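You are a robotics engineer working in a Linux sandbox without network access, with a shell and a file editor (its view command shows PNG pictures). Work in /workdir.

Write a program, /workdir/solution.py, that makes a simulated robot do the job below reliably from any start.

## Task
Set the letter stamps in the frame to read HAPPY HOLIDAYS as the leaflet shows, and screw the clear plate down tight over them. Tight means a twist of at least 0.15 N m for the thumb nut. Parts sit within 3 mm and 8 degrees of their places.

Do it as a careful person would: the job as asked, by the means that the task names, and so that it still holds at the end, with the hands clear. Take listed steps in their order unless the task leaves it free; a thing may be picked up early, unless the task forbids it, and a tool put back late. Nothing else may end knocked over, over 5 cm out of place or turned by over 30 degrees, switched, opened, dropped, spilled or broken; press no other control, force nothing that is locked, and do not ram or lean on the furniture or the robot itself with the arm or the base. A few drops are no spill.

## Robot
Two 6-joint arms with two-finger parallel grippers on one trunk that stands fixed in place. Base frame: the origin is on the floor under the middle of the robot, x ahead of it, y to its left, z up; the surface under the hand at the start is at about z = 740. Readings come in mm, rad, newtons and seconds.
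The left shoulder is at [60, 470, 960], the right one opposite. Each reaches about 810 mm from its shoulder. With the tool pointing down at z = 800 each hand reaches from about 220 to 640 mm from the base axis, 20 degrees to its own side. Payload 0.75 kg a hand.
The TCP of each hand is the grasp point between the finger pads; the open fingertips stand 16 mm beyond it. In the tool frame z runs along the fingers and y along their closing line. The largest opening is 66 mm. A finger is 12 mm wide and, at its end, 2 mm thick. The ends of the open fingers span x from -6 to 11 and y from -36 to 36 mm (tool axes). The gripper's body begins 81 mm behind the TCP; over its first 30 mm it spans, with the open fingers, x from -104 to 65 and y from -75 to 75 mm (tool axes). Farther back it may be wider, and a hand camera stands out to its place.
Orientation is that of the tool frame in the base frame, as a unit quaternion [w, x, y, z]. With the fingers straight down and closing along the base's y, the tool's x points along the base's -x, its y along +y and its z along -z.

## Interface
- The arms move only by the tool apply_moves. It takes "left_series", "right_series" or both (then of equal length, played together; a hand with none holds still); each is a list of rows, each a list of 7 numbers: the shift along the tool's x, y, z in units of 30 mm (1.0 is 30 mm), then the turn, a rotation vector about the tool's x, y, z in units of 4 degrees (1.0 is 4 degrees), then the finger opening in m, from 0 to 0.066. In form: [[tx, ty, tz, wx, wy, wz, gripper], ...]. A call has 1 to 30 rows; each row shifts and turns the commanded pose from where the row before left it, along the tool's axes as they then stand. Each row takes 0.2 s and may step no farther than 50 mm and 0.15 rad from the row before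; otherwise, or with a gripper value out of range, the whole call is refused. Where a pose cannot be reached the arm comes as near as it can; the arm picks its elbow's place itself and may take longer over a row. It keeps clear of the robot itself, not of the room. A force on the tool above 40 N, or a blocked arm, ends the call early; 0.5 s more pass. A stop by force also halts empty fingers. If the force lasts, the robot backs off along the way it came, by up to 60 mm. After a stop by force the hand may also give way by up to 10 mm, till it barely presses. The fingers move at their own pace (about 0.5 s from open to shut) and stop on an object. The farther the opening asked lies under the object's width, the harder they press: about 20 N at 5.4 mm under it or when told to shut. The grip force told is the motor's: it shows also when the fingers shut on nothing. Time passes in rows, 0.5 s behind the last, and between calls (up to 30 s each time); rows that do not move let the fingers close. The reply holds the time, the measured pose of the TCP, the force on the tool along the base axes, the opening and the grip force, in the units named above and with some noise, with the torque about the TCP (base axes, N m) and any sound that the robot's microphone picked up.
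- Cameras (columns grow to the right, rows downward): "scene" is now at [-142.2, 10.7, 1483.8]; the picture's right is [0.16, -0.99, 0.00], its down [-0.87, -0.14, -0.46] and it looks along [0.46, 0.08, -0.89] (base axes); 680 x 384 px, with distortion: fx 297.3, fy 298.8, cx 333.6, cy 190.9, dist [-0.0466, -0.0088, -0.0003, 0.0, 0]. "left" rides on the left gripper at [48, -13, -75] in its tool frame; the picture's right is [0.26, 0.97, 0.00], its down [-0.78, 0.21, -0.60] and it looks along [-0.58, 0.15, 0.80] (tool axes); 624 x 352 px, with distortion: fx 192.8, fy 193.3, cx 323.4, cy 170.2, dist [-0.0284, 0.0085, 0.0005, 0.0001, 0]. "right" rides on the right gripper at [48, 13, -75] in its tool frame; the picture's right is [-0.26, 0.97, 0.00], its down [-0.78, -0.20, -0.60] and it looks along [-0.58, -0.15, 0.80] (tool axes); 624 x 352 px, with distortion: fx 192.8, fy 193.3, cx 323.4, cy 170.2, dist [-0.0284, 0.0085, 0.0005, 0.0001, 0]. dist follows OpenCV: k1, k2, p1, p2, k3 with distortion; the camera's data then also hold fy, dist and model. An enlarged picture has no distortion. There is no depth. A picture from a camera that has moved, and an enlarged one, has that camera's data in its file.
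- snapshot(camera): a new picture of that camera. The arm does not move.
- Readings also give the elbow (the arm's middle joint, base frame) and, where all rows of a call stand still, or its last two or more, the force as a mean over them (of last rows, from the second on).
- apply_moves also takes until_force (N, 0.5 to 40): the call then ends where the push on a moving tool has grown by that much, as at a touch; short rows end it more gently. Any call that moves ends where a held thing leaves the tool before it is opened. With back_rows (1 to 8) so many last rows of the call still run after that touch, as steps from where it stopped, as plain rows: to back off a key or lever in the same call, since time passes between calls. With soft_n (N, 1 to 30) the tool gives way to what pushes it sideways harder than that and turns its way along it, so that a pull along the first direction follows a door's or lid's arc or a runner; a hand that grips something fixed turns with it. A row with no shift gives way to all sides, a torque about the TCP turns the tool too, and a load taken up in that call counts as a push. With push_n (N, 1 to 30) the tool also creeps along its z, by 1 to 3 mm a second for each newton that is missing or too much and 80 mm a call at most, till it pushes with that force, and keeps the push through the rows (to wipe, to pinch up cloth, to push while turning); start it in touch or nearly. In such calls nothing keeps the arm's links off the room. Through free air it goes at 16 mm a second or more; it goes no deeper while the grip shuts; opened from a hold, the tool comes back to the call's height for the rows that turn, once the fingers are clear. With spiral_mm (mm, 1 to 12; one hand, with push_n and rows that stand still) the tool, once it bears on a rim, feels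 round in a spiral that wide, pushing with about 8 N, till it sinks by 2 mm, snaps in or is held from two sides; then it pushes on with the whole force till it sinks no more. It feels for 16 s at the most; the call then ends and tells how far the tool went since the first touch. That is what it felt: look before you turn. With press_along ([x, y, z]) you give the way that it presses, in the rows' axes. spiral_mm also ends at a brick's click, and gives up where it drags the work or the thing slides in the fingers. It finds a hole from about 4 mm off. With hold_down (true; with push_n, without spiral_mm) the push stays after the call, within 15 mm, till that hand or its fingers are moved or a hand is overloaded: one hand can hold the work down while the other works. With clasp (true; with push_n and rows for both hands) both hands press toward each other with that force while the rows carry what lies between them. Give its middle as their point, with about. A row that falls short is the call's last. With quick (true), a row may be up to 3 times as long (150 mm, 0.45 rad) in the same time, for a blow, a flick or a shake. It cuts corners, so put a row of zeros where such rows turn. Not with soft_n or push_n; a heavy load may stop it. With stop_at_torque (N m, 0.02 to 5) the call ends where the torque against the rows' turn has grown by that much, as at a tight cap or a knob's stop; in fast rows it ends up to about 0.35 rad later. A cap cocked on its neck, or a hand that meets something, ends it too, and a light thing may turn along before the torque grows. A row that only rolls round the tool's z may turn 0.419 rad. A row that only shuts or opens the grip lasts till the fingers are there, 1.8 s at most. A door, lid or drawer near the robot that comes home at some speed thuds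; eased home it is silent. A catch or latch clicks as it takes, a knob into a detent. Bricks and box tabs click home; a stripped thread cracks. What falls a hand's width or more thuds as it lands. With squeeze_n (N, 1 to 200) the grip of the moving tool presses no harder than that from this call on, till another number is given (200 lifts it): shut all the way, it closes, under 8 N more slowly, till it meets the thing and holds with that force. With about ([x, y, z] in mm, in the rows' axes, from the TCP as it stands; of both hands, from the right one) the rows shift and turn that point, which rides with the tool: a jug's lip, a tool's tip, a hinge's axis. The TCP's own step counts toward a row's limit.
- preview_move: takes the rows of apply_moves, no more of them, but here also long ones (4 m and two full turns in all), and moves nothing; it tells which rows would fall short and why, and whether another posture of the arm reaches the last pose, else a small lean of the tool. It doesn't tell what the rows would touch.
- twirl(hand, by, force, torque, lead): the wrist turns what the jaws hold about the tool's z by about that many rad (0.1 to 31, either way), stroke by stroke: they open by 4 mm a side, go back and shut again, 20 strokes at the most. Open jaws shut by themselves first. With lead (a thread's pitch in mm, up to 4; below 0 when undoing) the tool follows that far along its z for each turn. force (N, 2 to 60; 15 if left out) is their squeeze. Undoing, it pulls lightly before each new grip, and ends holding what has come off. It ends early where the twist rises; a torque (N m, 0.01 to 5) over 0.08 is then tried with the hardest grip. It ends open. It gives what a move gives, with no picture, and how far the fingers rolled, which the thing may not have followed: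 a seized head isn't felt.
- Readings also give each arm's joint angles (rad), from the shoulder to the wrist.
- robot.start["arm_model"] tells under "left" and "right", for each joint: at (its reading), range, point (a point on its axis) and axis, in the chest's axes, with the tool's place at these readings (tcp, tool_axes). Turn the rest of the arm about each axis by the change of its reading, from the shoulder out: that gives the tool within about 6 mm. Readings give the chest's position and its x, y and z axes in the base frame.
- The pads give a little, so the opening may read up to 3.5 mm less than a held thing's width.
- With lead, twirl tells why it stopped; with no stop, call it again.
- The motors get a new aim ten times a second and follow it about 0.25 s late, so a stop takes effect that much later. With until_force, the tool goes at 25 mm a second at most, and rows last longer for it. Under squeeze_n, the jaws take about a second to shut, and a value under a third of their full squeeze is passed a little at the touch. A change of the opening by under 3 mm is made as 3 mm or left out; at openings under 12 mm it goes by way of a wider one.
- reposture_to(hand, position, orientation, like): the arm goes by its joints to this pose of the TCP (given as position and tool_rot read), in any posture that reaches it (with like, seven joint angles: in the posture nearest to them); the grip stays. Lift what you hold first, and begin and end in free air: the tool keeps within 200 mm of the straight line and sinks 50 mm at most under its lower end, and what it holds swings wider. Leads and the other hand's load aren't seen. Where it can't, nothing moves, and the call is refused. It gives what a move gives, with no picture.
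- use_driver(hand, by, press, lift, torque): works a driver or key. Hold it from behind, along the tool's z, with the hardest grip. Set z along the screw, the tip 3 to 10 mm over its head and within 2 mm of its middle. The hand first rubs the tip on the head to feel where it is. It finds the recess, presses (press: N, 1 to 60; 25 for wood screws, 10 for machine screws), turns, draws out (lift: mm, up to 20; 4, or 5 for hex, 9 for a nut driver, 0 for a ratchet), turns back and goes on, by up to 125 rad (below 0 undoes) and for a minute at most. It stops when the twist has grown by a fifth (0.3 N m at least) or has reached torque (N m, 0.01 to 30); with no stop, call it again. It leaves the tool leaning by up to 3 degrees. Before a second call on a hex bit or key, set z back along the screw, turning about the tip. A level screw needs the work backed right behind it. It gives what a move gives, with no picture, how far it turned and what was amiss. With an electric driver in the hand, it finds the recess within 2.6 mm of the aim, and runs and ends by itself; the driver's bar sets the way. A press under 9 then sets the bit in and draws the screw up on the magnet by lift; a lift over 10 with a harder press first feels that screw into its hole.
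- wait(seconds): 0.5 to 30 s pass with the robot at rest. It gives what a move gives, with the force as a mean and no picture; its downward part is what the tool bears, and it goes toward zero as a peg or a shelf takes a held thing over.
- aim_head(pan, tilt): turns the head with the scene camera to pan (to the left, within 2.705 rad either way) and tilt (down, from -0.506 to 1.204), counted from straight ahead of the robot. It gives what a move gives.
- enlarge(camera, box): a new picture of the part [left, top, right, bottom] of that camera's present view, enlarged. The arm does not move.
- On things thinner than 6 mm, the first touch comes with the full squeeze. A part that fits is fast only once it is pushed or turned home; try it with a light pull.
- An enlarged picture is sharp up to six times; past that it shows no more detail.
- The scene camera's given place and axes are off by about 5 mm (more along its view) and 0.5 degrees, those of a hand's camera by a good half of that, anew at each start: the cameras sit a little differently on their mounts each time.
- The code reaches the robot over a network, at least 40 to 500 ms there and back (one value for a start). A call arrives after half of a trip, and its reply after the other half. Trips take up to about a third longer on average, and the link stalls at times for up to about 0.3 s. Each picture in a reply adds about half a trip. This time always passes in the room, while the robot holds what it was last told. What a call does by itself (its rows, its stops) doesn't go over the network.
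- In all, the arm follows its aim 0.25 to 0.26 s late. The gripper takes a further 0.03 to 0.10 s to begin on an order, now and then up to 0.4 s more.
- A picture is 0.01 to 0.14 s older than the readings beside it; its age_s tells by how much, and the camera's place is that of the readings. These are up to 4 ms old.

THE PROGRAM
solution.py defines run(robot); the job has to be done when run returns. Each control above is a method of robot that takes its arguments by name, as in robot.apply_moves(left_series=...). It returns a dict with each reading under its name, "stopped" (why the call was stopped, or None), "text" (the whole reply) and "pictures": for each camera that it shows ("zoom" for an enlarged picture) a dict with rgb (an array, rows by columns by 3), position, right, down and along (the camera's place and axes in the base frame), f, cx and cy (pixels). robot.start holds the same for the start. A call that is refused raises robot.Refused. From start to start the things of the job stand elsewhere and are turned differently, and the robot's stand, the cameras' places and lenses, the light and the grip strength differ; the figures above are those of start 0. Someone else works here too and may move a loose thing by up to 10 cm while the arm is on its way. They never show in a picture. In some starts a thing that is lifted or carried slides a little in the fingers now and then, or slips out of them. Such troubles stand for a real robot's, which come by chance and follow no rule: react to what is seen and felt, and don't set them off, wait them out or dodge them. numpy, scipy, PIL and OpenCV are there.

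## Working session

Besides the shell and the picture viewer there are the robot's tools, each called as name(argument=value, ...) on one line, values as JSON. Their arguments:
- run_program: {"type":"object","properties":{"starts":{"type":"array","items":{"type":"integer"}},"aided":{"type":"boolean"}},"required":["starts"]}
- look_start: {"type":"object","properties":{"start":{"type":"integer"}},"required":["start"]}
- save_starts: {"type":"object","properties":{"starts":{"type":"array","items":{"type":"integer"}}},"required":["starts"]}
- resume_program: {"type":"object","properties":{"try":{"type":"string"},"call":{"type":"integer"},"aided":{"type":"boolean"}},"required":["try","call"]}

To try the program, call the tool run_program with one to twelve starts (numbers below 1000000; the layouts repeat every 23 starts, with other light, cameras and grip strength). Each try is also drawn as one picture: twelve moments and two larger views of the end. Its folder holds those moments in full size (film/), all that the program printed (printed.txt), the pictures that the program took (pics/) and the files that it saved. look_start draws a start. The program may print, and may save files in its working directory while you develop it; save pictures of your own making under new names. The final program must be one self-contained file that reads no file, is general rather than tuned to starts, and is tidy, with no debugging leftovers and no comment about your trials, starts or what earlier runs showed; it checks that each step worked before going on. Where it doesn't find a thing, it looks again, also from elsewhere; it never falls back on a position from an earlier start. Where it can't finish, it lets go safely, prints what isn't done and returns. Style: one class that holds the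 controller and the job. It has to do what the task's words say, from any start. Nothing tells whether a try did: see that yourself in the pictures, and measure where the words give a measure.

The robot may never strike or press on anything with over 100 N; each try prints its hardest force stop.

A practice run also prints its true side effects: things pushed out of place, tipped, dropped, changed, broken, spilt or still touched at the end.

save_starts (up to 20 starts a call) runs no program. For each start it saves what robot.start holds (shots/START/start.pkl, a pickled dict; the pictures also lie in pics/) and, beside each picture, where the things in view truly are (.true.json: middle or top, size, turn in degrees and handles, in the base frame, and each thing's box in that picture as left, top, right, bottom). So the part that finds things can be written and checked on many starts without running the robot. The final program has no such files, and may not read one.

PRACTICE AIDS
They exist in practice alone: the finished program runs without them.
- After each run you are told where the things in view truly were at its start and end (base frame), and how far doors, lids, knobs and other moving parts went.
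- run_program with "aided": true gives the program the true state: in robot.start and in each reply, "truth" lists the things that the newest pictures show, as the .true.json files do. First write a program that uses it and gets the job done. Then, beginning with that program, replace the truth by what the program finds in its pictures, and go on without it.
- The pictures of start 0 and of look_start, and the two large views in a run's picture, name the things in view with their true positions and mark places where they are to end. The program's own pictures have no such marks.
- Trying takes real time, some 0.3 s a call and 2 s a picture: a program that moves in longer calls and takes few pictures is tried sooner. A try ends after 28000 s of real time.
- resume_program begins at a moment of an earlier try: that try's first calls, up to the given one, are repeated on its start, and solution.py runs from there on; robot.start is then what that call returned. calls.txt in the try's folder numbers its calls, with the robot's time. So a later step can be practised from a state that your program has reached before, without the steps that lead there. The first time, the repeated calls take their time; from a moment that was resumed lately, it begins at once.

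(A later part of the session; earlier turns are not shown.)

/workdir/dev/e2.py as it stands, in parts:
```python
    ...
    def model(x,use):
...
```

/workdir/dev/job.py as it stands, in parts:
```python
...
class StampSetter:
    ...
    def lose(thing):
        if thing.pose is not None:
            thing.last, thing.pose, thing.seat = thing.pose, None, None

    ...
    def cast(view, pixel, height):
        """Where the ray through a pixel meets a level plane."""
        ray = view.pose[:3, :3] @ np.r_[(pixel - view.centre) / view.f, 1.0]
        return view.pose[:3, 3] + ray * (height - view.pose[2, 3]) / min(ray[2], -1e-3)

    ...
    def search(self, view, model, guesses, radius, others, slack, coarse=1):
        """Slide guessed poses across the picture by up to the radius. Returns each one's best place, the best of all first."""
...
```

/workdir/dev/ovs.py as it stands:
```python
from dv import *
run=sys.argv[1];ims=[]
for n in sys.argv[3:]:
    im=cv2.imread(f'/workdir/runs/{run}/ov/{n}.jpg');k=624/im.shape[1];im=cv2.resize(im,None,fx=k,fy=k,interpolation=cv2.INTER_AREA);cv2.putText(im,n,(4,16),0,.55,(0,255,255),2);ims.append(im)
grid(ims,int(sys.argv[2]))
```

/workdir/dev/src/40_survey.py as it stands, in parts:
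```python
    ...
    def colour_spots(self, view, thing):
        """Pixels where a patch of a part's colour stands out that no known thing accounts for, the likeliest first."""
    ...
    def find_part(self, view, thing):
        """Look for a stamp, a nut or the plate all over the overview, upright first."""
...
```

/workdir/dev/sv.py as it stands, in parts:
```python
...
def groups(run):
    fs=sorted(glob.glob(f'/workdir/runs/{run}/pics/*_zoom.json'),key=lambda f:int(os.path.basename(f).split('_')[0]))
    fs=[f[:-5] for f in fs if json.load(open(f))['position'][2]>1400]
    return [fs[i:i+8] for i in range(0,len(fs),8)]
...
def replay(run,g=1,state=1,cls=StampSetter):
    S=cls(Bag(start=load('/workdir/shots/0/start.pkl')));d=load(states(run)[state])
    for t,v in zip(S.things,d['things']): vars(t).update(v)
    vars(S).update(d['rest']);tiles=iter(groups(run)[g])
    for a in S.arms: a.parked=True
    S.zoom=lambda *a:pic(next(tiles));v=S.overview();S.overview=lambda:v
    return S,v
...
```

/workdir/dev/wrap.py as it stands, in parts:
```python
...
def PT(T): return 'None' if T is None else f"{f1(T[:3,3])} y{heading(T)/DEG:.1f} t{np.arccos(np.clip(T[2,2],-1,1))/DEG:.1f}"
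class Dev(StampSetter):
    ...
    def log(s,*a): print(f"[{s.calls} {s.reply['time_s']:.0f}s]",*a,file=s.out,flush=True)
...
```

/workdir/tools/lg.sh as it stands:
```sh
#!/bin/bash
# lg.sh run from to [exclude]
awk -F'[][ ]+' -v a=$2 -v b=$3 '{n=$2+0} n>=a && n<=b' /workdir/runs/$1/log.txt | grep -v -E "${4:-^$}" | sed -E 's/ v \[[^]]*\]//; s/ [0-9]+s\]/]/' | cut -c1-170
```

```bash
cd /workdir && tools/lg.sh 035_start82 325 430 "settle|sink" | head -120
```

```text
[325]   m144 stamp I 0.83 [551.8, 301.2, 804.5] y89.4 t0.5 d [-0.1, 0.9, -0.2] 1.0
[325]   grip True [2.7, 0.4, 12.0] moved [-0.9, 0.1, 0.2] [0.9, -0.2, 0.5]
[325]  plan stamp I left lean -1 True [325.6, 60.5, 765.0] y-81.1 t0.0 [-1.01, -0.66, 1.26, 0.05, 0.98, 0.36] 0.0s
[329]   m145 stamp I 0.83 [326.1, 60.3, 801.4] y-81.2 t0.1 d [-0.0, -0.0, -0.3] 0.3
[329]   grip True [2.6, 0.3, 12.3] moved [-0.0, -0.1, 0.3] [0.1, 0.1, 0.2]
[329]   m146 frame 0.76 [348.0, 53.4, 757.7] y-81.1 t0.0 d [1.0, 0.2, 0.2] 0.0
[331]   m147 stamp I 0.89 [326.6, 61.0, 783.6] y-81.3 t0.1 d [0.1, -0.1, -0.1] 0.2
[331]   grip True [2.6, 0.4, 12.4] moved [-0.1, 0.1, 0.1] [0.1, 3.3, -179.9]
[331]   m148 frame 0.72 [348.1, 53.6, 757.9] y-81.0 t0.1 d [0.4, 0.2, 0.4] 1.6
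[331]   m149 frame 0.72 [348.1, 53.6, 757.9] y-81.0 t0.1 d [0.1, 0.1, 0.4] 0.1
[331]   m150 frame 0.72 [348.1, 53.6, 757.9] y-81.0 t0.1 d [0.4, 0.2, 0.4] 1.6
[334]   gap 28 28.1 0.0
[336]   m151 frame 0.65 [348.1, 53.3, 757.8] y-81.0 t0.0 d [0.1, -0.2, 0.3] 0.1
[336]   m152 frame 0.65 [348.1, 53.3, 757.8] y-81.0 t0.0 d [0.1, -0.2, 0.3] 0.1
[336]   m153 frame 0.65 [348.1, 53.3, 757.8] y-81.0 t0.0 d [0.1, -0.2, 0.3] 0.1
[336]   m154 stamp I 0.73 [327.2, 60.8, 765.1] y99.3 t2.3 d [0.8, 0.5, 0.1] 2.3
[336]  SEAT stamp I True [-10.7, -19.5, 7.3] y-179.7 t2.3
[336] ===== set_part stamp D (10.5, -20.0, 7)
[336]  plan stamp D left lean -0 depth 3.5 w18  [-0.39, -0.29, 0.5, 0.03, 1.37, 1.14] 0.0s
[336]  plan stamp D left lean -0 depth 3.5 w18  [-0.39, -0.29, 0.5, 0.03, 1.37, 1.14] 0.0s
[339]   m155 stamp D 0.80 [603.2, 253.0, 771.8] y-90.4 t1.5 d [0.3, 0.3, 0.3] 2.0
[339]  plan stamp D left lean -2 depth 3.5 w18  [-0.4, -0.31, 0.53, 0.06, 1.35, 1.15] 0.0s
[342]   gap 0.0 17.1 21.9
[344]   m156 stamp D 0.68 [605.1, 253.5, 805.4] y-90.2 t0.6 d [1.1, 0.3, -0.0] 1.2
[344]   grip True [3.7, 0.1, 13.7] moved [0.3, 1.1, 0.1] [1.0, -0.6, -0.2]
[344]  plan stamp D left lean -1 True [330.0, 39.8, 764.8] y-81.0 t0.0 [-1.03, -0.59, 1.13, 0.06, 1.06, 0.35] 0.1s
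[347]   m157 stamp D 0.77 [331.8, 42.1, 802.8] y-81.3 t0.3 d [-0.2, 0.2, 0.5] 0.5
[347]   grip True [3.9, -0.0, 13.2] moved [0.3, -0.1, -0.5] [0.2, -0.3, 0.4]
[347]   m158 frame 0.74 [348.4, 53.6, 758.4] y-81.4 t0.0 d [0.3, 0.3, 0.9] 0.4
[347]   m159 frame 0.74 [348.4, 53.6, 758.4] y-81.4 t0.0 d [0.3, 0.3, 0.9] 0.4
[347]   m160 frame 0.74 [348.4, 53.6, 758.4] y-81.4 t0.0 d [0.3, 0.3, 0.9] 0.4
[350]   m161 stamp D 0.31 [330.7, 41.3, 783.3] y-81.1 t0.2 d [0.0, -0.1, -0.2] 0.2
[350]   m162 stamp D 0.31 [330.7, 41.3, 783.3] y-81.1 t0.2 d [0.0, -0.1, -0.2] 0.2
[350]   m163 stamp D 0.60 [331.6, 37.8, 781.2] y-80.9 t17.8 d [0.9, -3.5, -2.3] 58.0
[350]   grip True [0.3, 0.3, 15.4] moved [-3.7, 0.3, 2.2] [0.8, -17.9, -0.6]
[350]   m164 frame 0.68 [348.4, 53.7, 758.1] y-81.4 t0.1 d [-0.3, -0.0, 0.6] 1.4
[350]   m165 frame 0.68 [348.4, 53.7, 758.1] y-81.4 t0.1 d [-0.0, 0.0, 0.6] 0.1
[350]   m166 frame 0.68 [348.4, 53.7, 758.1] y-81.4 t0.1 d [-0.3, -0.0, 0.6] 1.4
[350] !!! TROUBLE it has turned in the fingers
[351]  plan stamp D left lean -19 False [340.0, 260.0, 763.0] y0.0 t0.0 [-0.57, -0.83, 1.64, -0.13, 1.08, -0.49] 0.5s
[354]   m167 stamp D 0.50 [340.2, 259.4, 797.2] y-0.1 t1.7 d [0.2, 0.4, -1.2] 1.8
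[354]   m168 stamp D 0.75 [337.4, 258.7, 801.7] y0.2 t17.8 d [-2.7, -0.3, 3.3] 17.9
[354]   grip True [3.9, 0.1, 13.2] moved [3.6, -0.2, -2.3] [-1.2, 17.9, 0.4]
[357]   gap 28 28.1 0.1
[358]  plan stamp D left lean 0 depth 3.5 w18  [-0.64, -0.98, 1.9, 0.03, 0.67, -0.67] 0.0s
[361]   m169 stamp D 0.73 [340.7, 260.6, 762.3] y-0.1 t1.8 d [0.5, 0.8, -0.7] 1.8
[361]  plan stamp D left lean -2 depth 3.5 w18  [-0.65, -0.97, 1.87, 0.06, 0.7, -0.7] 0.0s
[364]   gap 0.0 17.1 22.2
[366]   m170 stamp D 0.76 [341.3, 259.1, 798.5] y0.1 t0.1 d [-0.3, -0.7, 1.0] 1.6
[366]   grip True [3.4, 0.1, 12.0] moved [0.3, -0.7, -1.1] [1.6, -0.3, -0.1]
[366]  plan stamp D left lean -2 True [330.2, 40.3, 765.1] y-81.4 t0.1 [-1.03, -0.6, 1.14, 0.06, 1.04, 0.35] 0.0s
[369]   m171 stamp D 0.79 [331.5, 40.2, 801.3] y-81.2 t0.3 d [-0.1, 0.0, -0.1] 0.0
[369]   grip True [3.5, -0.0, 12.0] moved [0.0, -0.1, 0.1] [0.0, -0.0, 0.0]
[369]   m172 frame 0.73 [348.4, 53.2, 757.8] y-81.4 t0.0 d [0.0, -0.4, 0.3] 0.1
[369]   m173 frame 0.73 [348.4, 53.2, 757.8] y-81.4 t0.0 d [0.0, -0.4, 0.3] 0.1
[369]   m174 frame 0.73 [348.4, 53.2, 757.8] y-81.4 t0.0 d [0.0, -0.4, 0.3] 0.1
[371]   m175 stamp D 0.28 [330.3, 40.4, 783.4] y-81.4 t0.2 d [0.0, -0.0, -0.0] 0.1
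[371]   m176 stamp D 0.35 [329.8, 40.9, 783.7] y-82.0 t5.4 d [-0.4, 0.5, 0.2] 5.3
[371]   m177 stamp D 0.58 [331.6, 36.3, 780.0] y-81.2 t18.6 d [1.3, -4.2, -3.4] 58.6
[371]   grip True [-0.8, 0.6, 15.4] moved [-4.3, 0.6, 3.4] [-0.2, -18.6, -0.6]
[371]   m178 frame 0.68 [348.3, 53.5, 758.2] y-81.4 t0.0 d [-0.4, 0.2, 0.7] 1.5
[371]   m179 frame 0.68 [348.3, 53.5, 758.2] y-81.4 t0.0 d [-0.1, 0.2, 0.7] 0.0
[371]   m180 frame 0.68 [348.3, 53.5, 758.2] y-81.4 t0.0 d [-0.4, 0.2, 0.7] 1.5
[371] !!! TROUBLE it has turned in the fingers
[372]  plan stamp D left lean -19 False [340.0, 260.0, 763.0] y0.0 t0.0 [-0.56, -0.83, 1.65, -0.15, 1.07, -0.47] 0.5s
[375]   m181 stamp D 0.48 [338.9, 259.5, 798.3] y-0.2 t0.3 d [0.1, 0.1, 0.1] 0.3
[375]   m182 stamp D 0.75 [335.9, 258.9, 803.0] y-0.2 t18.8 d [-2.9, -0.5, 4.7] 18.6
[375]   grip True [3.4, 0.1, 11.9] moved [4.3, -0.5, -3.5] [-0.2, 18.6, 0.4]
[378]   gap 28 28.1 0.0
[379]  plan stamp D left lean 0 depth 3.5 w18  [-0.64, -0.98, 1.89, 0.03, 0.67, -0.67] 0.0s
[382]   m183 stamp D 0.72 [341.4, 260.0, 762.4] y0.0 t1.4 d [0.5, 0.5, -0.6] 1.4
[382]  plan stamp D left lean -1 depth 3.5 w18  [-0.65, -0.97, 1.87, 0.05, 0.7, -0.7] 0.0s
[385]   gap 0.0 17.1 22.1
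[387]   m184 stamp D 0.75 [341.7, 259.8, 797.5] y0.1 t0.7 d [-0.2, -0.2, 1.1] 0.8
[387]   grip True [4.1, 0.1, 11.7] moved [0.2, -0.1, -1.1] [0.8, -0.2, 0.0]
[387]  plan stamp D left lean -1 True [330.1, 40.1, 765.2] y-81.4 t0.0 [-1.03, -0.59, 1.13, 0.05, 1.05, 0.36] 0.0s
[390]   m185 stamp D 0.71 [331.9, 41.7, 801.8] y-81.3 t0.1 d [-0.2, 0.1, 0.0] 0.2
[390]   grip True [4.1, -0.0, 11.6] moved [0.1, -0.2, -0.0] [0.2, -0.0, 0.1]
[390]   m186 frame 0.74 [348.5, 53.7, 757.9] y-81.4 t0.0 d [0.2, 0.2, 0.4] 0.1
[390]   m187 frame 0.74 [348.5, 53.7, 757.9] y-81.4 t0.0 d [0.2, 0.2, 0.4] 0.1
[390]   m188 frame 0.74 [348.5, 53.7, 757.9] y-81.4 t0.0 d [0.2, 0.2, 0.4] 0.1
[392]   m189 stamp D 0.33 [330.8, 41.0, 783.5] y-81.0 t0.1 d [0.1, -0.1, -0.2] 0.2
[392]   m190 stamp D 0.33 [330.8, 41.0, 783.5] y-81.0 t0.1 d [0.1, -0.1, -0.2] 0.2
[392]   m191 stamp D 0.60 [332.7, 37.7, 781.2] y-81.2 t21.8 d [2.0, -3.4, -2.5] 60.8
[392]   grip True [0.4, 1.4, 14.2] moved [-3.7, 1.4, 2.5] [-8.2, -20.2, -2.0]
[392]   m192 frame 0.68 [348.3, 53.5, 758.2] y-81.4 t0.0 d [-0.4, -0.2, 0.7] 1.5
[392]   m193 frame 0.68 [348.3, 53.5, 758.2] y-81.4 t0.0 d [-0.2, -0.2, 0.7] 0.1
[392]   m194 frame 0.68 [348.3, 53.5, 758.2] y-81.4 t0.0 d [-0.4, -0.2, 0.7] 1.5
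[392] !!! TROUBLE it has turned in the fingers
[393]  plan stamp D left lean -22 False [340.0, 260.0, 763.0] y0.0 t0.0 [-0.49, -0.84, 1.69, -0.29, 1.03, -0.28] 0.5s
[396]   m195 stamp D 0.42 [339.2, 259.0, 798.0] y2.3 t3.1 d [-0.5, -0.6, -1.1] 3.9
[396]   m196 stamp D 0.76 [336.5, 258.5, 801.0] y-2.7 t20.9 d [-3.2, -1.0, 1.9] 21.2
[396]   grip True [4.0, 0.1, 13.6] moved [3.6, -1.3, -0.6] [7.3, 19.8, 1.5]
[400]   gap 28 28.1 0.0
[401]  plan stamp D left lean 0 depth 3.5 w18  [-0.64, -0.98, 1.9, 0.03, 0.67, -0.67] 0.0s
[404]   m197 stamp D 0.72 [340.5, 260.5, 762.4] y0.2 t1.4 d [0.6, 0.7, -0.6] 1.4
[404]  plan stamp D left lean -1 depth 3.5 w18  [-0.65, -0.97, 1.88, 0.05, 0.7, -0.7] 0.0s
[407]   gap 0.0 17.1 22.4
[409]   m198 stamp D 0.76 [340.4, 260.6, 797.6] y-0.2 t0.3 d [-0.1, -0.5, 0.9] 1.6
[409]   grip True [3.0, 0.1, 11.9] moved [0.1, -0.5, -1.0] [1.5, -0.2, 0.4]
[409]  plan stamp D left lean -2 True [330.1, 40.1, 765.2] y-81.4 t0.0 [-1.03, -0.6, 1.14, 0.06, 1.04, 0.35] 0.0s
[412]   m199 stamp D 0.66 [331.9, 40.7, 798.7] y-81.3 t1.2 d [-0.1, 0.1, -2.4] 1.2
[412]   grip True [3.0, -0.0, 14.3] moved [0.1, -0.1, 2.4] [-1.2, 0.1, 0.2]
[412]   m200 frame 0.74 [348.4, 53.6, 758.0] y-81.4 t0.0 d [0.0, 0.1, 0.5] 0.1
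[412]   m201 frame 0.73 [348.4, 53.6, 758.0] y-81.4 t0.0 d [0.0, 0.1, 0.5] 0.1
[412]   m202 frame 0.74 [348.4, 53.6, 758.0] y-81.4 t0.0 d [0.0, 0.1, 0.5] 0.1
[414]   m203 stamp D 0.21 [329.9, 41.6, 782.2] y-81.2 t1.5 d [0.1, -0.1, -0.5] 1.3
[414]   m204 stamp D 0.22 [329.9, 41.6, 782.2] y-81.2 t1.5 d [0.0, -0.0, -0.5] 1.3
[414]   m205 stamp D 0.68 [330.3, 38.3, 781.6] y-81.2 t19.2 d [0.5, -3.3, -1.1] 59.3
[414]   grip True [-0.3, -0.0, 15.4] moved [-3.4, -0.0, 1.1] [2.5, -19.2, 0.2]
[414]   m206 frame 0.69 [348.2, 53.4, 758.0] y-81.3 t0.0 d [-0.5, -0.2, 0.5] 1.5
[414]   m207 frame 0.69 [348.2, 53.4, 758.0] y-81.3 t0.0 d [-0.2, -0.2, 0.5] 0.0
[414]   m208 frame 0.69 [348.2, 53.4, 758.0] y-81.3 t0.0 d [-0.5, -0.2, 0.5] 1.5
[414] !!! TROUBLE it has turned in the fingers
[418]   m209 stamp D 0.55 [301.5, 328.9, 794.4] y-81.3 t18.2 d [1.4, -1.7, -4.4] 4.8
[418]   grip True [-2.3, 1.1, 19.8] moved [-1.9, 1.1, 4.4] [-4.4, 1.0, -1.7]
[421]   gap 28 28.1 0.1
[422]  plan stamp D left lean 19 depth 3.5 w18  [-0.3, -1.14, 2.29, -0.78, 0.47, 1.84] 0.0s
[422]  plan stamp D left lean 19 depth 3.5 w18  [-0.3, -1.14, 2.29, -0.78, 0.47, 1.84] 0.0s
[425]   m210 stamp D 0.08 [299.8, 325.8, 757.4] y-84.0 t20.7 d [-0.9, -4.1, -6.3] 2.9
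```

```bash
cd /workdir && tools/lg.sh 035_start88 255 300 "settle|sink" | cut -c1-260; tail -30 runs/035_start88/printed.txt | cut -c1-200
```

```text
[255]   gap 28 27.9 0.0
[257]   m99 frame 0.78 [331.7, 43.1, 757.7] y86.2 t0.1 d [0.0, -0.1, 0.2] 0.1
[257]   m100 stamp Y 0.82 [314.9, 86.8, 765.1] y86.8 t2.0 d [0.9, -0.0, 0.4] 2.1
[257]  SEAT stamp Y True [42.5, 19.7, 7.5] y0.6 t2.1
[257] ===== set_part stamp H (-73.5, -20.0, 7)
[257]  plan stamp H left lean 30 depth 0.5 w18  [-0.58, -0.28, 0.59, 0.48, 0.92, -1.01] 0.0s
[257]  plan stamp H left lean 30 depth 0.5 w18  [-0.58, -0.28, 0.59, 0.48, 0.92, -1.01] 0.0s
[260]   m101 stamp H 0.81 [647.9, 180.8, 762.3] y-166.3 t0.5 d [0.5, 0.4, -0.7] 0.7
[260]  plan stamp H left lean 30 depth 0.5 w18  [-0.58, -0.29, 0.61, 0.49, 0.9, -1.01] 0.0s
[267]   gap 0.0 16.9 20.7
[269]   m102 stamp H 0.74 [649.6, 180.1, 796.4] y-165.9 t0.5 d [0.7, -0.5, 0.0] 0.6
[269]   grip True [3.9, 0.3, 17.7] moved [-0.5, -0.6, 0.2] [-0.5, 0.2, -0.2]
[269]  plan stamp H left lean 31 True [346.8, -31.6, 764.6] y86.2 t0.1 [-0.93, -0.6, 1.23, -0.62, 0.61, 1.21] 0.0s
[272]   m103 stamp H 0.83 [348.6, -31.4, 801.4] y86.5 t1.6 d [-0.0, -1.1, -0.7] 1.5
[272]   grip True [3.3, 0.4, 18.8] moved [-0.6, 0.1, 1.1] [-0.1, 1.5, -0.3]
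[272]   m104 frame 0.90 [331.8, 43.2, 757.9] y86.0 t0.0 d [0.1, 0.1, 0.4] 0.2
[274]   m105 stamp H 0.82 [347.2, -30.6, 783.2] y86.5 t0.0 d [0.0, 0.3, 0.2] 0.3
[274]   grip True [3.4, 0.4, 18.5] moved [0.2, 0.0, -0.3] [-0.1, -0.3, -0.2]
[274]   m106 frame 0.91 [331.8, 43.1, 757.8] y86.0 t0.0 d [-1.9, 0.0, 0.3] 1.5
[278]   gap 28 27.9 0.1
[280]   m107 frame 0.88 [331.8, 43.1, 757.9] y86.0 t0.0 d [0.0, 0.0, 0.4] 0.0
[280]   m108 stamp H 0.94 [347.0, -31.4, 765.0] y85.7 t0.6 d [0.5, 1.2, 0.2] 0.4
[280]  SEAT stamp H True [-73.2, -20.3, 7.1] y-0.3 t0.6
[280] ===== set_part stamp O (-52.5, -20.0, 7)
[280]  plan stamp O left lean -0 depth 3.5 w18  [0.13, -0.94, 1.81, 0.01, 0.68, -2.3] 0.0s
[280]  plan stamp O left lean -0 depth 3.5 w18  [0.13, -0.94, 1.81, 0.01, 0.68, -2.3] 0.0s
[284]   m109 stamp O 0.72 [432.1, 516.3, 762.8] y143.3 t0.5 d [0.1, -0.5, -0.2] 1.9
[284]  plan stamp O left lean 1 depth 3.5 w18  [0.12, -0.92, 1.79, 0.02, 0.69, -0.78] 0.0s
[288]   m110 stamp O 0.00
[288]   m111 stamp O 0.00
[288]   m112 stamp O 0.00
[288] !!! TROUBLE it is not where it was
[299] SURVEY stamp O [453.6, -171.0, 754.1] y11.5 t180.0
[299]   overview m113
[299]  plan stamp O NONE 2.9s
Traceback (most recent call last):
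  File "solution.py", line 5, in run
    S.do_job()
    ~~~~~~~~^^
  File "/workdir/dev/job.py", line 1634, in do_job
    self.attempt(self.set_part, *stamp)
    ~~~~~~~~~~~~^^^^^^^^^^^^^^^^^^^^^^^
  File "/workdir/dev/wrap.py", line 92, in attempt
    try: return super().attempt(step,*a)
                ~~~~~~~~~~~~~~~^^^^^^^^^
  File "/workdir/dev/job.py", line 1613, in attempt
    return step(*arguments)
  File "/workdir/dev/job.py", line 1502, in set_part
    part = self.choose(parts, goals)
  File "/workdir/dev/job.py", line 1389, in choose
    and norm(part.pose[:3, 3] - spot) < 70 + part.model.radius and self.plan(part, self.aside_poses(part, spot))]
                                                                   ~~~~~~~~~^^^^^^^^^^^^^^^^^^^^^^^^^^^^^^^^^^^^
  File "/workdir/dev/wrap.py", line 64, in plan
    t=time.time();p=super().plan(thing,goals);T=p and (p.pose@inv(p.arm.grip) if p.arm.held else p.pose)
                    ~~~~~~~~~~~~^^^^^^^^^^^^^
  File "/workdir/dev/job.py", line 1188, in plan
    onward = (costs + values[:, None]).min(1) + prices
             ~~~~~~~~~~~~~~~~~~~~~~~~~~~~~^^^
ValueError: zero-size array to reduction operation minimum which has no identity
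```

```bash
cd /workdir && cd dev && python3 ovs.py 035_start82 3 157 161 163 171 175 177 && cp ../view/a.png ../view/b.png && python3 ovs.py 035_start88 1 113; ls ../runs/035_start88 ../runs/035_start88/film
```

```text
../runs/035_start88:
calls.txt
film
film.png
log.txt
ov
pics
printed.txt
solution.py
state0.pkl
state152.pkl
state176.pkl
state198.pkl
state218.pkl
state238.pkl
state257.pkl
state280.pkl
state83.pkl
trace.pkl

../runs/035_start88/film:
00_0s.png
01_23s.png
02_64s.png
03_84s.png
04_118s.png
05_156s.png
06_206s.png
07_256s.png
08_330s.png
09_393s.png
10_488s.png
11_588s.png
```

View /workdir/view/b.png

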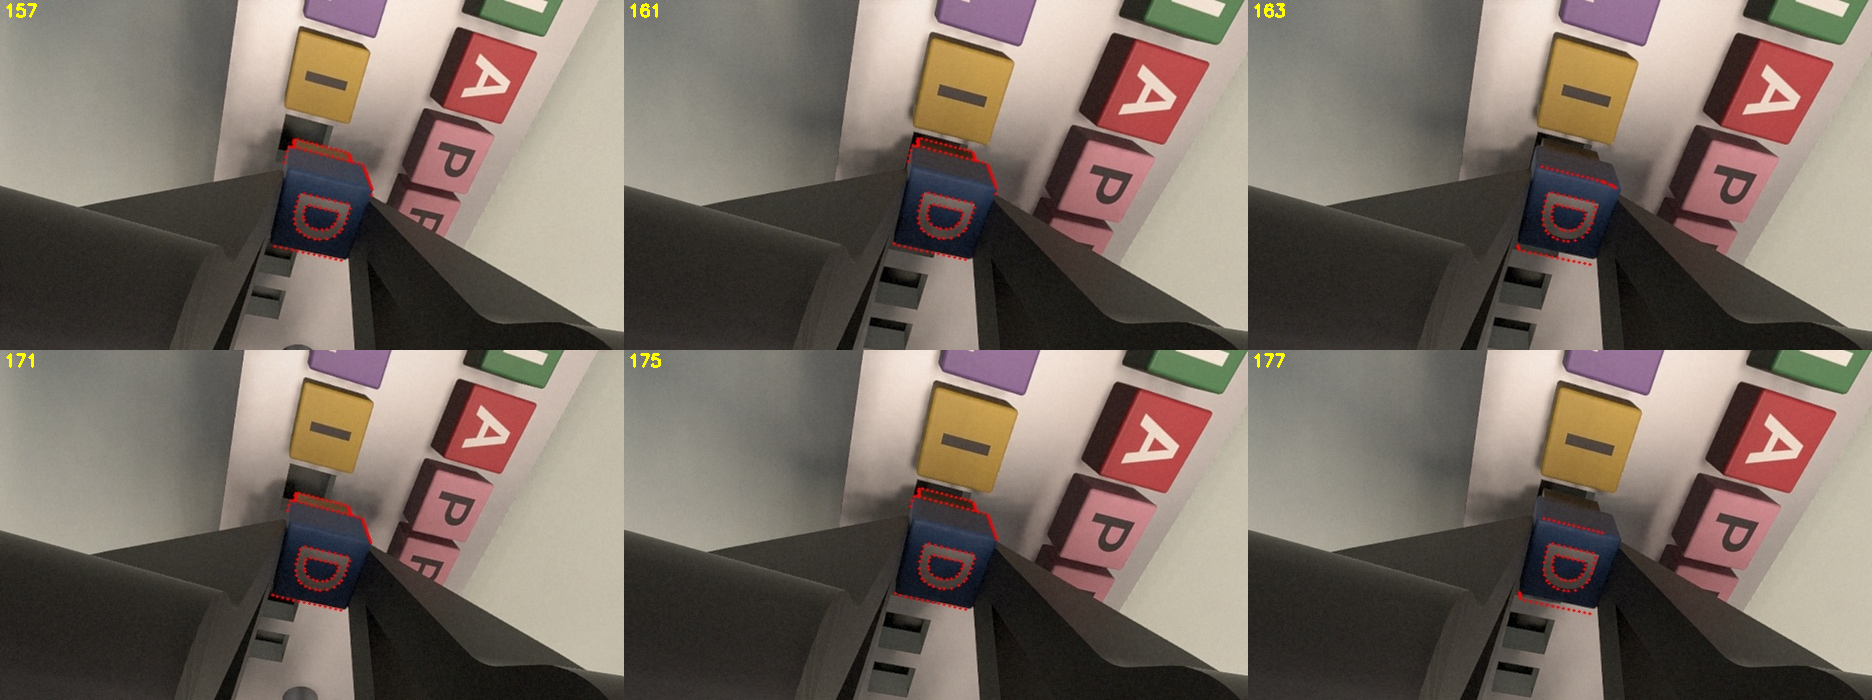

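View /workdir/view/a.png

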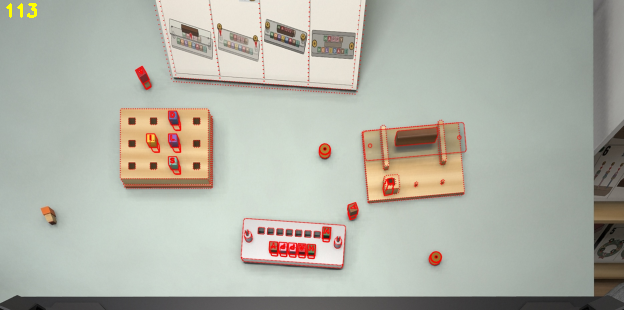

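```bash
cd /workdir/dev && cat q7.py sv.py mem1.py dv.py | head -150; nproc; free -g | head -2
```

```text
from dv import *
import re
S=bare();m=S.nut_model();F=shift(z=0)@turn('x',np.pi)
def views(run,name):
    for l in open(f'/workdir/runs/{run}/log.txt'):
        g=re.search(r' m(\d+) '+name+r' (0\.\d+) \[([^\]]*)\]',l)
        if g and float(g[2])>.45: yield int(g[1]),float(g[2]),np.array(eval(g[3]))
MOD={'frame':S.frame_model(),'rack':S.rack_model(),'tray':S.tray_model(),'leaflet':S.leaflet_model(),'clear plate':S.plate_model(),'thumb nut':m,**{f'stamp {l}':S.stamp_model(l) for l in LETTERS}}
def case(run,n):
    v,name,G,radius,slack,oth,lg,rg=rv(f'/workdir/runs/{run}/ov/{n}.pkl')
    others=[Bag(model=MOD[a] if a else S.finger_model(lg if T[1,3]>-1e9 and abs(lg-0)>=0 and v.pose[1,3]>-1e9 and LEFT(v,T) else rg),pose=T) for a,T in oth];v.fingers=others[-1:]
    return v,G,radius,slack,others
def LEFT(v,T): return (inv(T)@v.pose)[1,3]<0
if __name__=='__main__':
  out=[]
  for run in ['028_start6','028_start4','028_start9','026_start11','026_start2']:
    rows=[]
    for n,sc,p in list(views(run,'thumb nut')):
        if not (p[2]<760 or run=='028_start6' and 244<n<316 and n%3==0 or n%7==0): continue
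        v,G,radius,slack,others=case(run,n)
        a=S.match(v,m,G,radius,others,slack);b=S.match(v,m,a.pose@F@turn('z',np.array([-15,-7,0,7])*DEG),3,others,RESTING)
        rows.append(f"{n}:{a.score:.2f}/{b.score:.2f}@{a.pose[2,3]:.0f}/{b.pose[2,3]:.0f}")
    print(run,*rows)
from dv import *
import re,os
from wrap import PT
def groups(run):
    fs=sorted(glob.glob(f'/workdir/runs/{run}/pics/*_zoom.json'),key=lambda f:int(os.path.basename(f).split('_')[0]))
    fs=[f[:-5] for f in fs if json.load(open(f))['position'][2]>1400]
    return [fs[i:i+8] for i in range(0,len(fs),8)]
def states(run): return sorted(glob.glob(f'/workdir/runs/{run}/state[0-9]*.pkl'),key=lambda f:int(re.findall(r'\d+',f)[-1]))
def replay(run,g=1,state=1,cls=StampSetter):
    S=cls(Bag(start=load('/workdir/shots/0/start.pkl')));d=load(states(run)[state])
    for t,v in zip(S.things,d['things']): vars(t).update(v)
    vars(S).update(d['rest']);tiles=iter(groups(run)[g])
    for a in S.arms: a.parked=True
    S.zoom=lambda *a:pic(next(tiles));v=S.overview();S.overview=lambda:v
    return S,v
if __name__=='__main__':
    S,v=replay(sys.argv[1])
    S.plate.pose=None
    om=S.match
    def m(*a,**k):
        r=om(*a,**k);print('  %.2f'%r.score,PT(r.pose) if r.score else '');return r
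    S.match=m;print([S.cast(v,p,760)[:2].round() for p in S.colour_spots(v,S.plate)]);S.find_part(v,S.plate)
from sv import *
import tracemalloc,resource
def rest(run,name):
    S=StampSetter(Bag(start=load('/workdir/shots/0/start.pkl')));d=load(f'/workdir/runs/{run}/{name}')
    for a,v in zip(S.arms,d['arms']): vars(a).update(v);a.held=S.things[a.held] if a.held else None
    for t,v in zip(S.things,d['things']): vars(t).update(v)
    vars(S).update(d['rest']);return S
def meas(name,f):
    tracemalloc.start();t=time.time();r=f();print(name,'peak %.0f MB'%(tracemalloc.get_traced_memory()[1]/1e6),'%.1fs'%(time.time()-t),'rss',resource.getrusage(0).ru_maxrss//1000);tracemalloc.stop();return r
if __name__=='__main__':
    S=rest('034_start70','state237.pkl');print(resource.getrusage(0).ru_maxrss//1000)
    p=[t for t in S.stamps if t.model.name=='stamp H' and t.seat is None][0]
    g=S.frame.pose@S.seats(p.model,p.model.places[1:])
    st=meas('plan H',lambda:S.plan(p,g));print(st.cost)
    n=S.nuts[0];meas('plan nut',lambda:S.plan(n,S.frame.pose@S.seats(n.model,n.model.places[:1])))
    n.pose=shift(*n.pose[:3,3])@turn('x',np.pi);st=meas('plan nut upside',lambda:S.plan(n,S.frame.pose@S.seats(n.model,n.model.places[:1])));print(st.cost)
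    S=rest('034_start70',os.path.basename(states('034_start70')[1]));meas('haul',S.plan_haul)
    S,v=meas('overview',lambda:replay('034_start70'))
    for t in S.things: t.pose=None
    meas('survey',S.survey)
import sys,pickle,json,glob,time; sys.path.insert(0,'/workdir/dev')
from job import *
np.set_printoptions(precision=2,suppress=True,linewidth=200)
def VO(p,pose=None): return bare().view_of(p,StampSetter.camera_pose(p) if pose is None else pose)
def load(f): return pickle.load(open(f,'rb'))
def bare(): return StampSetter.__new__(StampSetter)
def draw(S,view,items,others=(),sc=1,crop=None,gamma=.75):
    im=cv2.resize((255*(view.rgb[...,::-1]/255.)**gamma).astype(np.uint8),None,fx=sc,fy=sc,interpolation=cv2.INTER_CUBIC);A=[]
    for m,T in items:
        _,px,_=S.outline(view,m,T,others);A.append(px)
        for u in px: cv2.circle(im,tuple(np.round(((u+.5)*sc-.5)*16).astype(int)),14,(0,0,255),-1,cv2.LINE_AA,4)
    if crop:
        c=S.project(view,items[0][1][:3,3])[0]*sc
        im=cv2.getRectSubPix(im,(crop,crop) if np.isscalar(crop) else crop,(float(np.round(c[0])),float(np.round(c[1]))))
    return im
def grid(ims,cols,out='/workdir/view/a.png'):
    h=max(i.shape[0] for i in ims);w=max(i.shape[1] for i in ims);M=np.zeros(((len(ims)+cols-1)//cols*h,cols*w,3),np.uint8)
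    for k,i in enumerate(ims): M[k//cols*h:k//cols*h+i.shape[0],k%cols*w:k%cols*w+i.shape[1]]=i
    cv2.imwrite(out,M)
def truth(s): return json.load(open(glob.glob(f'/workdir/shots/{s}/pics/*scene.true.json')[0]))['things']
def mosaic(s,f=1250):
    pics=[load(f'/workdir/runs/005_start{s}/t{i}.pkl')['pic'] for i in range(6)]
    lo=np.min([(-p['cx']*f/p['f'],-p['cy']*f/p['f']) for p in pics],0);hi=np.max([((680-p['cx'])*f/p['f'],(384-p['cy'])*f/p['f']) for p in pics],0)
    size=tuple((hi-lo).astype(int));out=np.zeros((size[1],size[0],3),np.uint8)
    for p in pics:
        k=f/p['f'];M=np.array([[k,0,-p['cx']*k-lo[0]],[0,k,-p['cy']*k-lo[1]]])
        cv2.warpAffine(np.ascontiguousarray(p['rgb']),M,size,out,cv2.INTER_LINEAR,cv2.BORDER_TRANSPARENT)
    return VO(dict(pics[0],rgb=out,f=f,cx=-lo[0],cy=-lo[1]))
def topdown(pics,k=1.3):
    pose=shift(*pics[0]['position'])@turn('z',-np.pi/2)@turn('x',np.pi);f=k*(pose[2,3]-TABLE)
    c=np.array([(700-pose[1,3])*k,(880-pose[0,3])*k]);size=(int(1400*k),int(700*k));K=np.array([[f,0,c[0]],[0,f,c[1]],[0,0,1]])
    out=np.zeros((size[1],size[0],3),np.uint8)+np.median(pics[1]['rgb'].reshape(-1,3),0).astype(np.uint8)
    for p in pics:
        v=VO(p);Kp=np.array([[v.f,0,v.centre[0]],[0,v.f,v.centre[1]],[0,0,1]])
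        cv2.warpPerspective(np.ascontiguousarray(p['rgb']),K@pose[:3,:3].T@v.pose[:3,:3]@inv(Kp),size,out,cv2.INTER_LINEAR,cv2.BORDER_TRANSPARENT)
    return VO(dict(rgb=out,f=f,cx=c[0],cy=c[1]),pose)
COL=dict(H='green',A='red',P='pink',Y='brown',O='orange',L='purple',I='yellow',D='blue',S='teal')
def furnish(S):
    mk=lambda m:Bag(model=m,pose=None,votes=np.zeros(4),score=0)
    S.frame,S.rack,S.tray,S.leaflet,S.plate=[mk(f()) for f in(S.frame_model,S.rack_model,S.tray_model,S.leaflet_model,S.plate_model)]
    S.stamps=[mk(S.stamp_model(l)) for l,_,_ in POCKETS];S.nuts=[mk(S.nut_model()) for _ in STUDS]
    S.things=[S.frame,S.rack,S.tray,S.leaflet,S.plate]+S.stamps+S.nuts
def fixed_view(S,s):
    v=topdown([load(f'/workdir/runs/005_start{s}/t{i}.pkl')['pic'] for i in range(6)])
    F=[t for t in truth(s) if 'frame' in t['name']][0];T0=shift(*F['centre'][:2],756.5)@turn('z',F['yaw']*DEG);m=S.frame_model()
    T=S.match(v,m,np.array([T0]),30,[],np.array([10,10,10,.004,.004,.2])).pose
    for _ in range(2): T,sc=S.fit(v,m,T,[],np.array([10,10,10,.002,.002,.2]))
    v.pose=shift(*(T0-T)[:3,3])@v.pose
    return v,(T0-T)[:3,3],to_vector(T@inv(T0))[3:]/DEG,sc
def rv(f):
    d=load(f);rgb,pose,fo,c=d[:4]
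    return bare().view_of(dict(rgb=rgb,f=fo,cx=c[0],cy=c[1]),pose),*d[4:]
def pic(f):
    p=json.load(open(f+'.json'));p['rgb']=cv2.imread(f+'.png')[...,::-1].copy();return p
def scat(x,y,c=None,title='',w=400,h=300):
    im=np.full((h,w,3),255,np.uint8);x=np.array(x,float);y=np.array(y,float);c=np.zeros(len(x)) if c is None else np.array(c,float)
    x0,x1,y0,y1=x.min(),x.max()+1e-9,y.min(),y.max()+1e-9;U=lambda a:int(40+(a-x0)/(x1-x0)*(w-50));V=lambda a:int(h-20-(a-y0)/(y1-y0)*(h-40))
    for lo,hi,ax in((x0,x1,0),(y0,y1,1)):
        st=10**np.floor(np.log10((hi-lo)/2.5));st*=1 if (hi-lo)/st<8 else 2 if (hi-lo)/st<14 else 5
        for t in np.arange(np.ceil(lo/st)*st,hi,st):
            cv2.line(im,*(((U(t),0),(U(t),h-20)) if ax==0 else ((40,V(t)),(w,V(t)))),(215,215,215));cv2.putText(im,'%g'%round(t,4),(U(t)-8,h-5) if ax==0 else (2,V(t)+4),0,.38,(0,0,0))
    col=cv2.applyColorMap(np.uint8(255*(c-c.min())/(np.ptp(c)+1e-9))[None],cv2.COLORMAP_JET)[0]
    for a,b,k in zip(x,y,col): cv2.circle(im,(U(a),V(b)),2,k.tolist(),-1)
    cv2.putText(im,title,(45,12),0,.45,(0,0,0));return im
2
               total        used        free      shared  buff/cache   available
Mem:               3           0           2           0           1           3
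```

```bash
cd /workdir/dev && cat > r1.py <<'E'
from sv import *
run='035_start88';G=groups(run);print(len(G))
S,v=replay(run,len(G)-1,-1)
O=[t for t in S.stamps if t.model.name=='stamp O'][0];S.lose(O)
om=S.match
def m(*a,**k):
    r=om(*a,**k);print('  %.2f'%r.score,PT(r.pose) if r.score else '');return r
S.match=m;print([S.cast(v,p,760)[:2].round() for p in S.colour_spots(v,O)]);S.find_part(v,O)
E
python3 r1.py
cat > r2.py <<'E'
from q7 import *
import collections
rows=collections.defaultdict(list)
for run in sorted(glob.glob('/workdir/runs/03[345]_start*')):
    run=os.path.basename(run) if (os:=__import__('os')) else 0
    for l in open(f'/workdir/runs/{run}/log.txt'):
        g=re.search(r' m(\d+) (stamp \w|thumb nut|clear plate) (0\.\d+) \[([^\]]*)\] y\S+ t(\S+) d \[([^\]]*)\] (\S+)',l)
        if g and float(g[7])<4 and norm(eval(g[6]))<3: rows[g[2]].append((float(g[3]),run,int(g[1])))
for k,r in rows.items():
    r.sort();s=np.array([x[0] for x in r]);print(k,len(r),np.percentile(s,[1,5,25,50]),[(a,b[2:3]+'_'+b[9:],c) for a,b,c in r[:8]])
E
python3 r2.py
```

```text
3
[array([553., 260.]), array([ 509., -290.]), array([612., 260.]), array([ 444., -166.]), array([616., 286.]), array([502., 260.]), array([565., 337.]), array([619., 418.]), array([497., 406.]), array([553., 406.]), array([ 497., -164.]), array([619., 340.]), array([563., 289.]), array([497., 357.]), array([ 500., -135.]), array([ 502., -322.]), array([570., 384.]), array([480., 245.]), array([573., 418.]), array([ 500., -196.]), array([ 458., -327.]), array([522., 418.]), array([ 502., -227.]), array([483., 294.]), array([522., 340.]), array([485., 330.]), array([ 466., -179.]), array([ 453., -232.]), array([ 458., -290.]), array([517., 289.]), array([ 448., -137.]), array([400., 595.]), array([685.,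 372.]), array([ 397., -646.]), array([ 393., -690.]), array([ 222., -646.]), array([ 254., -646.]), array([ 273., -658.])]
  0.05 [533.3, 252.0, 771.6] y90.5 t0.0
  0.02 [515.1, -297.9, 770.1] y178.0 t0.0
  0.06 [602.2, 240.9, 771.6] y-0.0 t0.0
  0.04 [451.0, -171.0, 770.1] y3.3 t0.0
  0.04 [602.2, 291.6, 771.6] y90.1 t0.0
  0.05 [484.2, 251.9, 771.6] y0.7 t0.0
  0.17 [547.2, 347.9, 771.6] y98.0 t0.0
  0.06 [602.1, 411.9, 771.6] y-0.1 t0.0
  0.11 [532.0, 250.7, 771.6] y12.1 t180.0
  0.20 [529.5, 241.2, 773.6] y87.3 t90.0
  0.20 [529.5, 241.2, 773.6] y178.9 t90.0
  0.20 [529.5, 241.2, 773.6] y-94.4 t90.0
  0.20 [529.5, 241.1, 773.6] y-1.3 t90.0
  0.20 [504.3, -290.4, 754.1] y100.5 t180.0
  0.17 [517.0, -306.2, 756.1] y-169.1 t90.0
  0.17 [517.0, -306.2, 756.1] y6.7 t90.0
  0.17 [517.0, -306.2, 756.1] y11.7 t90.0
  0.17 [517.1, -306.2, 756.1] y-173.2 t90.0
  0.15 [601.8, 240.7, 771.6] y89.0 t180.0
  0.28 [598.0, 248.6, 773.6] y83.0 t90.0
  0.27 [598.0, 248.6, 773.6] y179.4 t90.0
  0.28 [598.0, 248.6, 773.6] y-96.2 t90.0
  0.27 [598.1, 248.6, 773.6] y-0.5 t90.0
  0.37 [453.6, -171.0, 754.1] y11.5 t180.0
  0.33 [455.8, -172.0, 756.1] y-47.6 t90.0
  0.30 [454.6, -170.2, 756.1] y-178.2 t90.0
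  0.31 [455.6, -171.9, 756.1] y149.9 t90.0
  0.31 [454.6, -170.2, 756.1] y1.7 t90.0
  0.15 [596.0, 297.1, 771.6] y172.8 t180.0
  0.15 [597.6, 293.8, 773.6] y-25.7 t90.0
  0.14 [597.8, 294.0, 773.6] y21.6 t90.0
  0.14 [597.3, 296.1, 773.6] y-172.0 t90.0
  0.13 [597.9, 294.2, 773.6] y-157.5 t90.0
  0.24 [477.5, 249.3, 771.6] y1.3 t180.0
  0.25 [477.4, 250.6, 773.6] y80.8 t90.0
  0.24 [477.4, 250.5, 773.6] y178.5 t90.0
  0.26 [477.4, 250.5, 773.6] y-101.6 t90.0
  0.21 [477.3, 252.1, 773.6] y3.0 t90.0
  0.19 [568.0, 339.0, 771.6] y91.6 t180.0
  0.27 [556.9, 346.0, 773.6] y-116.3 t90.0
  0.30 [557.2, 346.7, 773.6] y86.3 t90.0
  0.30 [557.1, 346.7, 773.6] y142.9 t90.0
  0.26 [556.9, 346.1, 773.6] y-98.1 t90.0
  0.11 [599.4, 403.6, 771.6] y89.1 t180.0
  0.16 [594.8, 411.5, 773.6] y-166.1 t90.0
  0.16 [597.8, 411.8, 773.6] y172.8 t90.0
  0.16 [594.8, 411.5, 773.6] y18.4 t90.0
  0.16 [597.8, 411.8, 773.6] y-7.3 t90.0
stamp A 368 [0.61 0.67 0.75 0.81] [(0.59, '4_75', 57), (0.6, '4_79', 176), (0.61, '4_69', 121), (0.61, '4_77', 178), (0.61, '4_78', 43), (0.61, '5_91', 79), (0.62, '3_65', 58), (0.62, '5_92', 150)]
stamp P 411 [0.53 0.63 0.71 0.75] [(0.2, '4_77', 81), (0.49, '4_75', 73), (0.51, '4_75', 76), (0.51, '4_75', 77), (0.53, '5_81', 113), (0.56, '3_64', 54), (0.57, '4_77', 66), (0.57, '4_79', 67)]
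stamp Y 410 [0.6  0.68 0.79 0.83] [(0.24, '3_68', 166), (0.5, '4_73', 32), (0.53, '3_62', 159), (0.54, '4_73', 31), (0.6, '4_73', 34), (0.61, '4_75', 186), (0.63, '3_65', 204), (0.64, '5_86', 208)]
stamp H 442 [0.51 0.61 0.76 0.83] [(0.44, '4_71', 78), (0.49, '3_68', 84), (0.49, '3_68', 85), (0.5, '3_66', 65), (0.51, '3_68', 82), (0.51, '4_71', 82), (0.51, '4_71', 83), (0.51, '5_83', 95)]
stamp O 259 [0.58 0.66 0.73 0.82] [(0.53, '5_82', 51), (0.54, '5_82', 55), (0.57, '5_81', 159), (0.58, '4_71', 100), (0.59, '5_82', 54), (0.59, '5_91', 133), (0.6, '5_81', 158), (0.61, '5_91', 147)]
stamp L 169 [0.61 0.64 0.73 0.78] [(0.59, '3_68', 122), (0.61, '3_66', 91), (0.61, '5_82', 130), (0.62, '4_77', 133), (0.63, '4_73', 104), (0.63, '4_75', 129), (0.63, '5_81', 186), (0.63, '5_89', 132)]
stamp I 166 [0.65 0.71 0.77 0.8 ] [(0.64, '4_75', 155), (0.64, '5_91', 175), (0.66, '4_80', 155), (0.67, '4_80', 148), (0.7, '3_65', 146), (0.7, '5_86', 175), (0.7, '5_89', 159), (0.7, '5_90', 139)]
stamp D 255 [0.25 0.32 0.69 0.74] [(0.21, '5_82', 203), (0.22, '5_82', 204), (0.23, '5_82', 297), (0.27, '5_82', 280), (0.28, '5_82', 175), (0.28, '5_82', 338), (0.28, '5_82', 339), (0.3, '5_82', 223)]
stamp S 165 [0.55 0.68 0.75 0.81] [(0.51, '4_72', 171), (0.51, '4_72', 172), (0.57, '4_79', 211), (0.61, '3_59', 179), (0.66, '4_77', 204), (0.67, '3_62', 183), (0.67, '3_65', 209), (0.67, '4_78', 191)]
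clear plate 159 [0.71 0.74 0.8  0.84] [(0.69, '5_81', 271), (0.71, '3_61', 186), (0.71, '3_63', 200), (0.71, '5_86', 230), (0.72, '3_61', 185), (0.73, '4_87', 203), (0.73, '5_91', 234), (0.74, '3_62', 253)]
thumb nut 844 [0.66 0.68 0.74 0.78] [(0.64, '5_84', 56), (0.65, '3_62', 263), (0.65, '3_65', 260), (0.66, '3_61', 200), (0.66, '3_62', 264), (0.66, '3_62', 265), (0.66, '3_62', 266), (0.66, '3_62', 277)]
```

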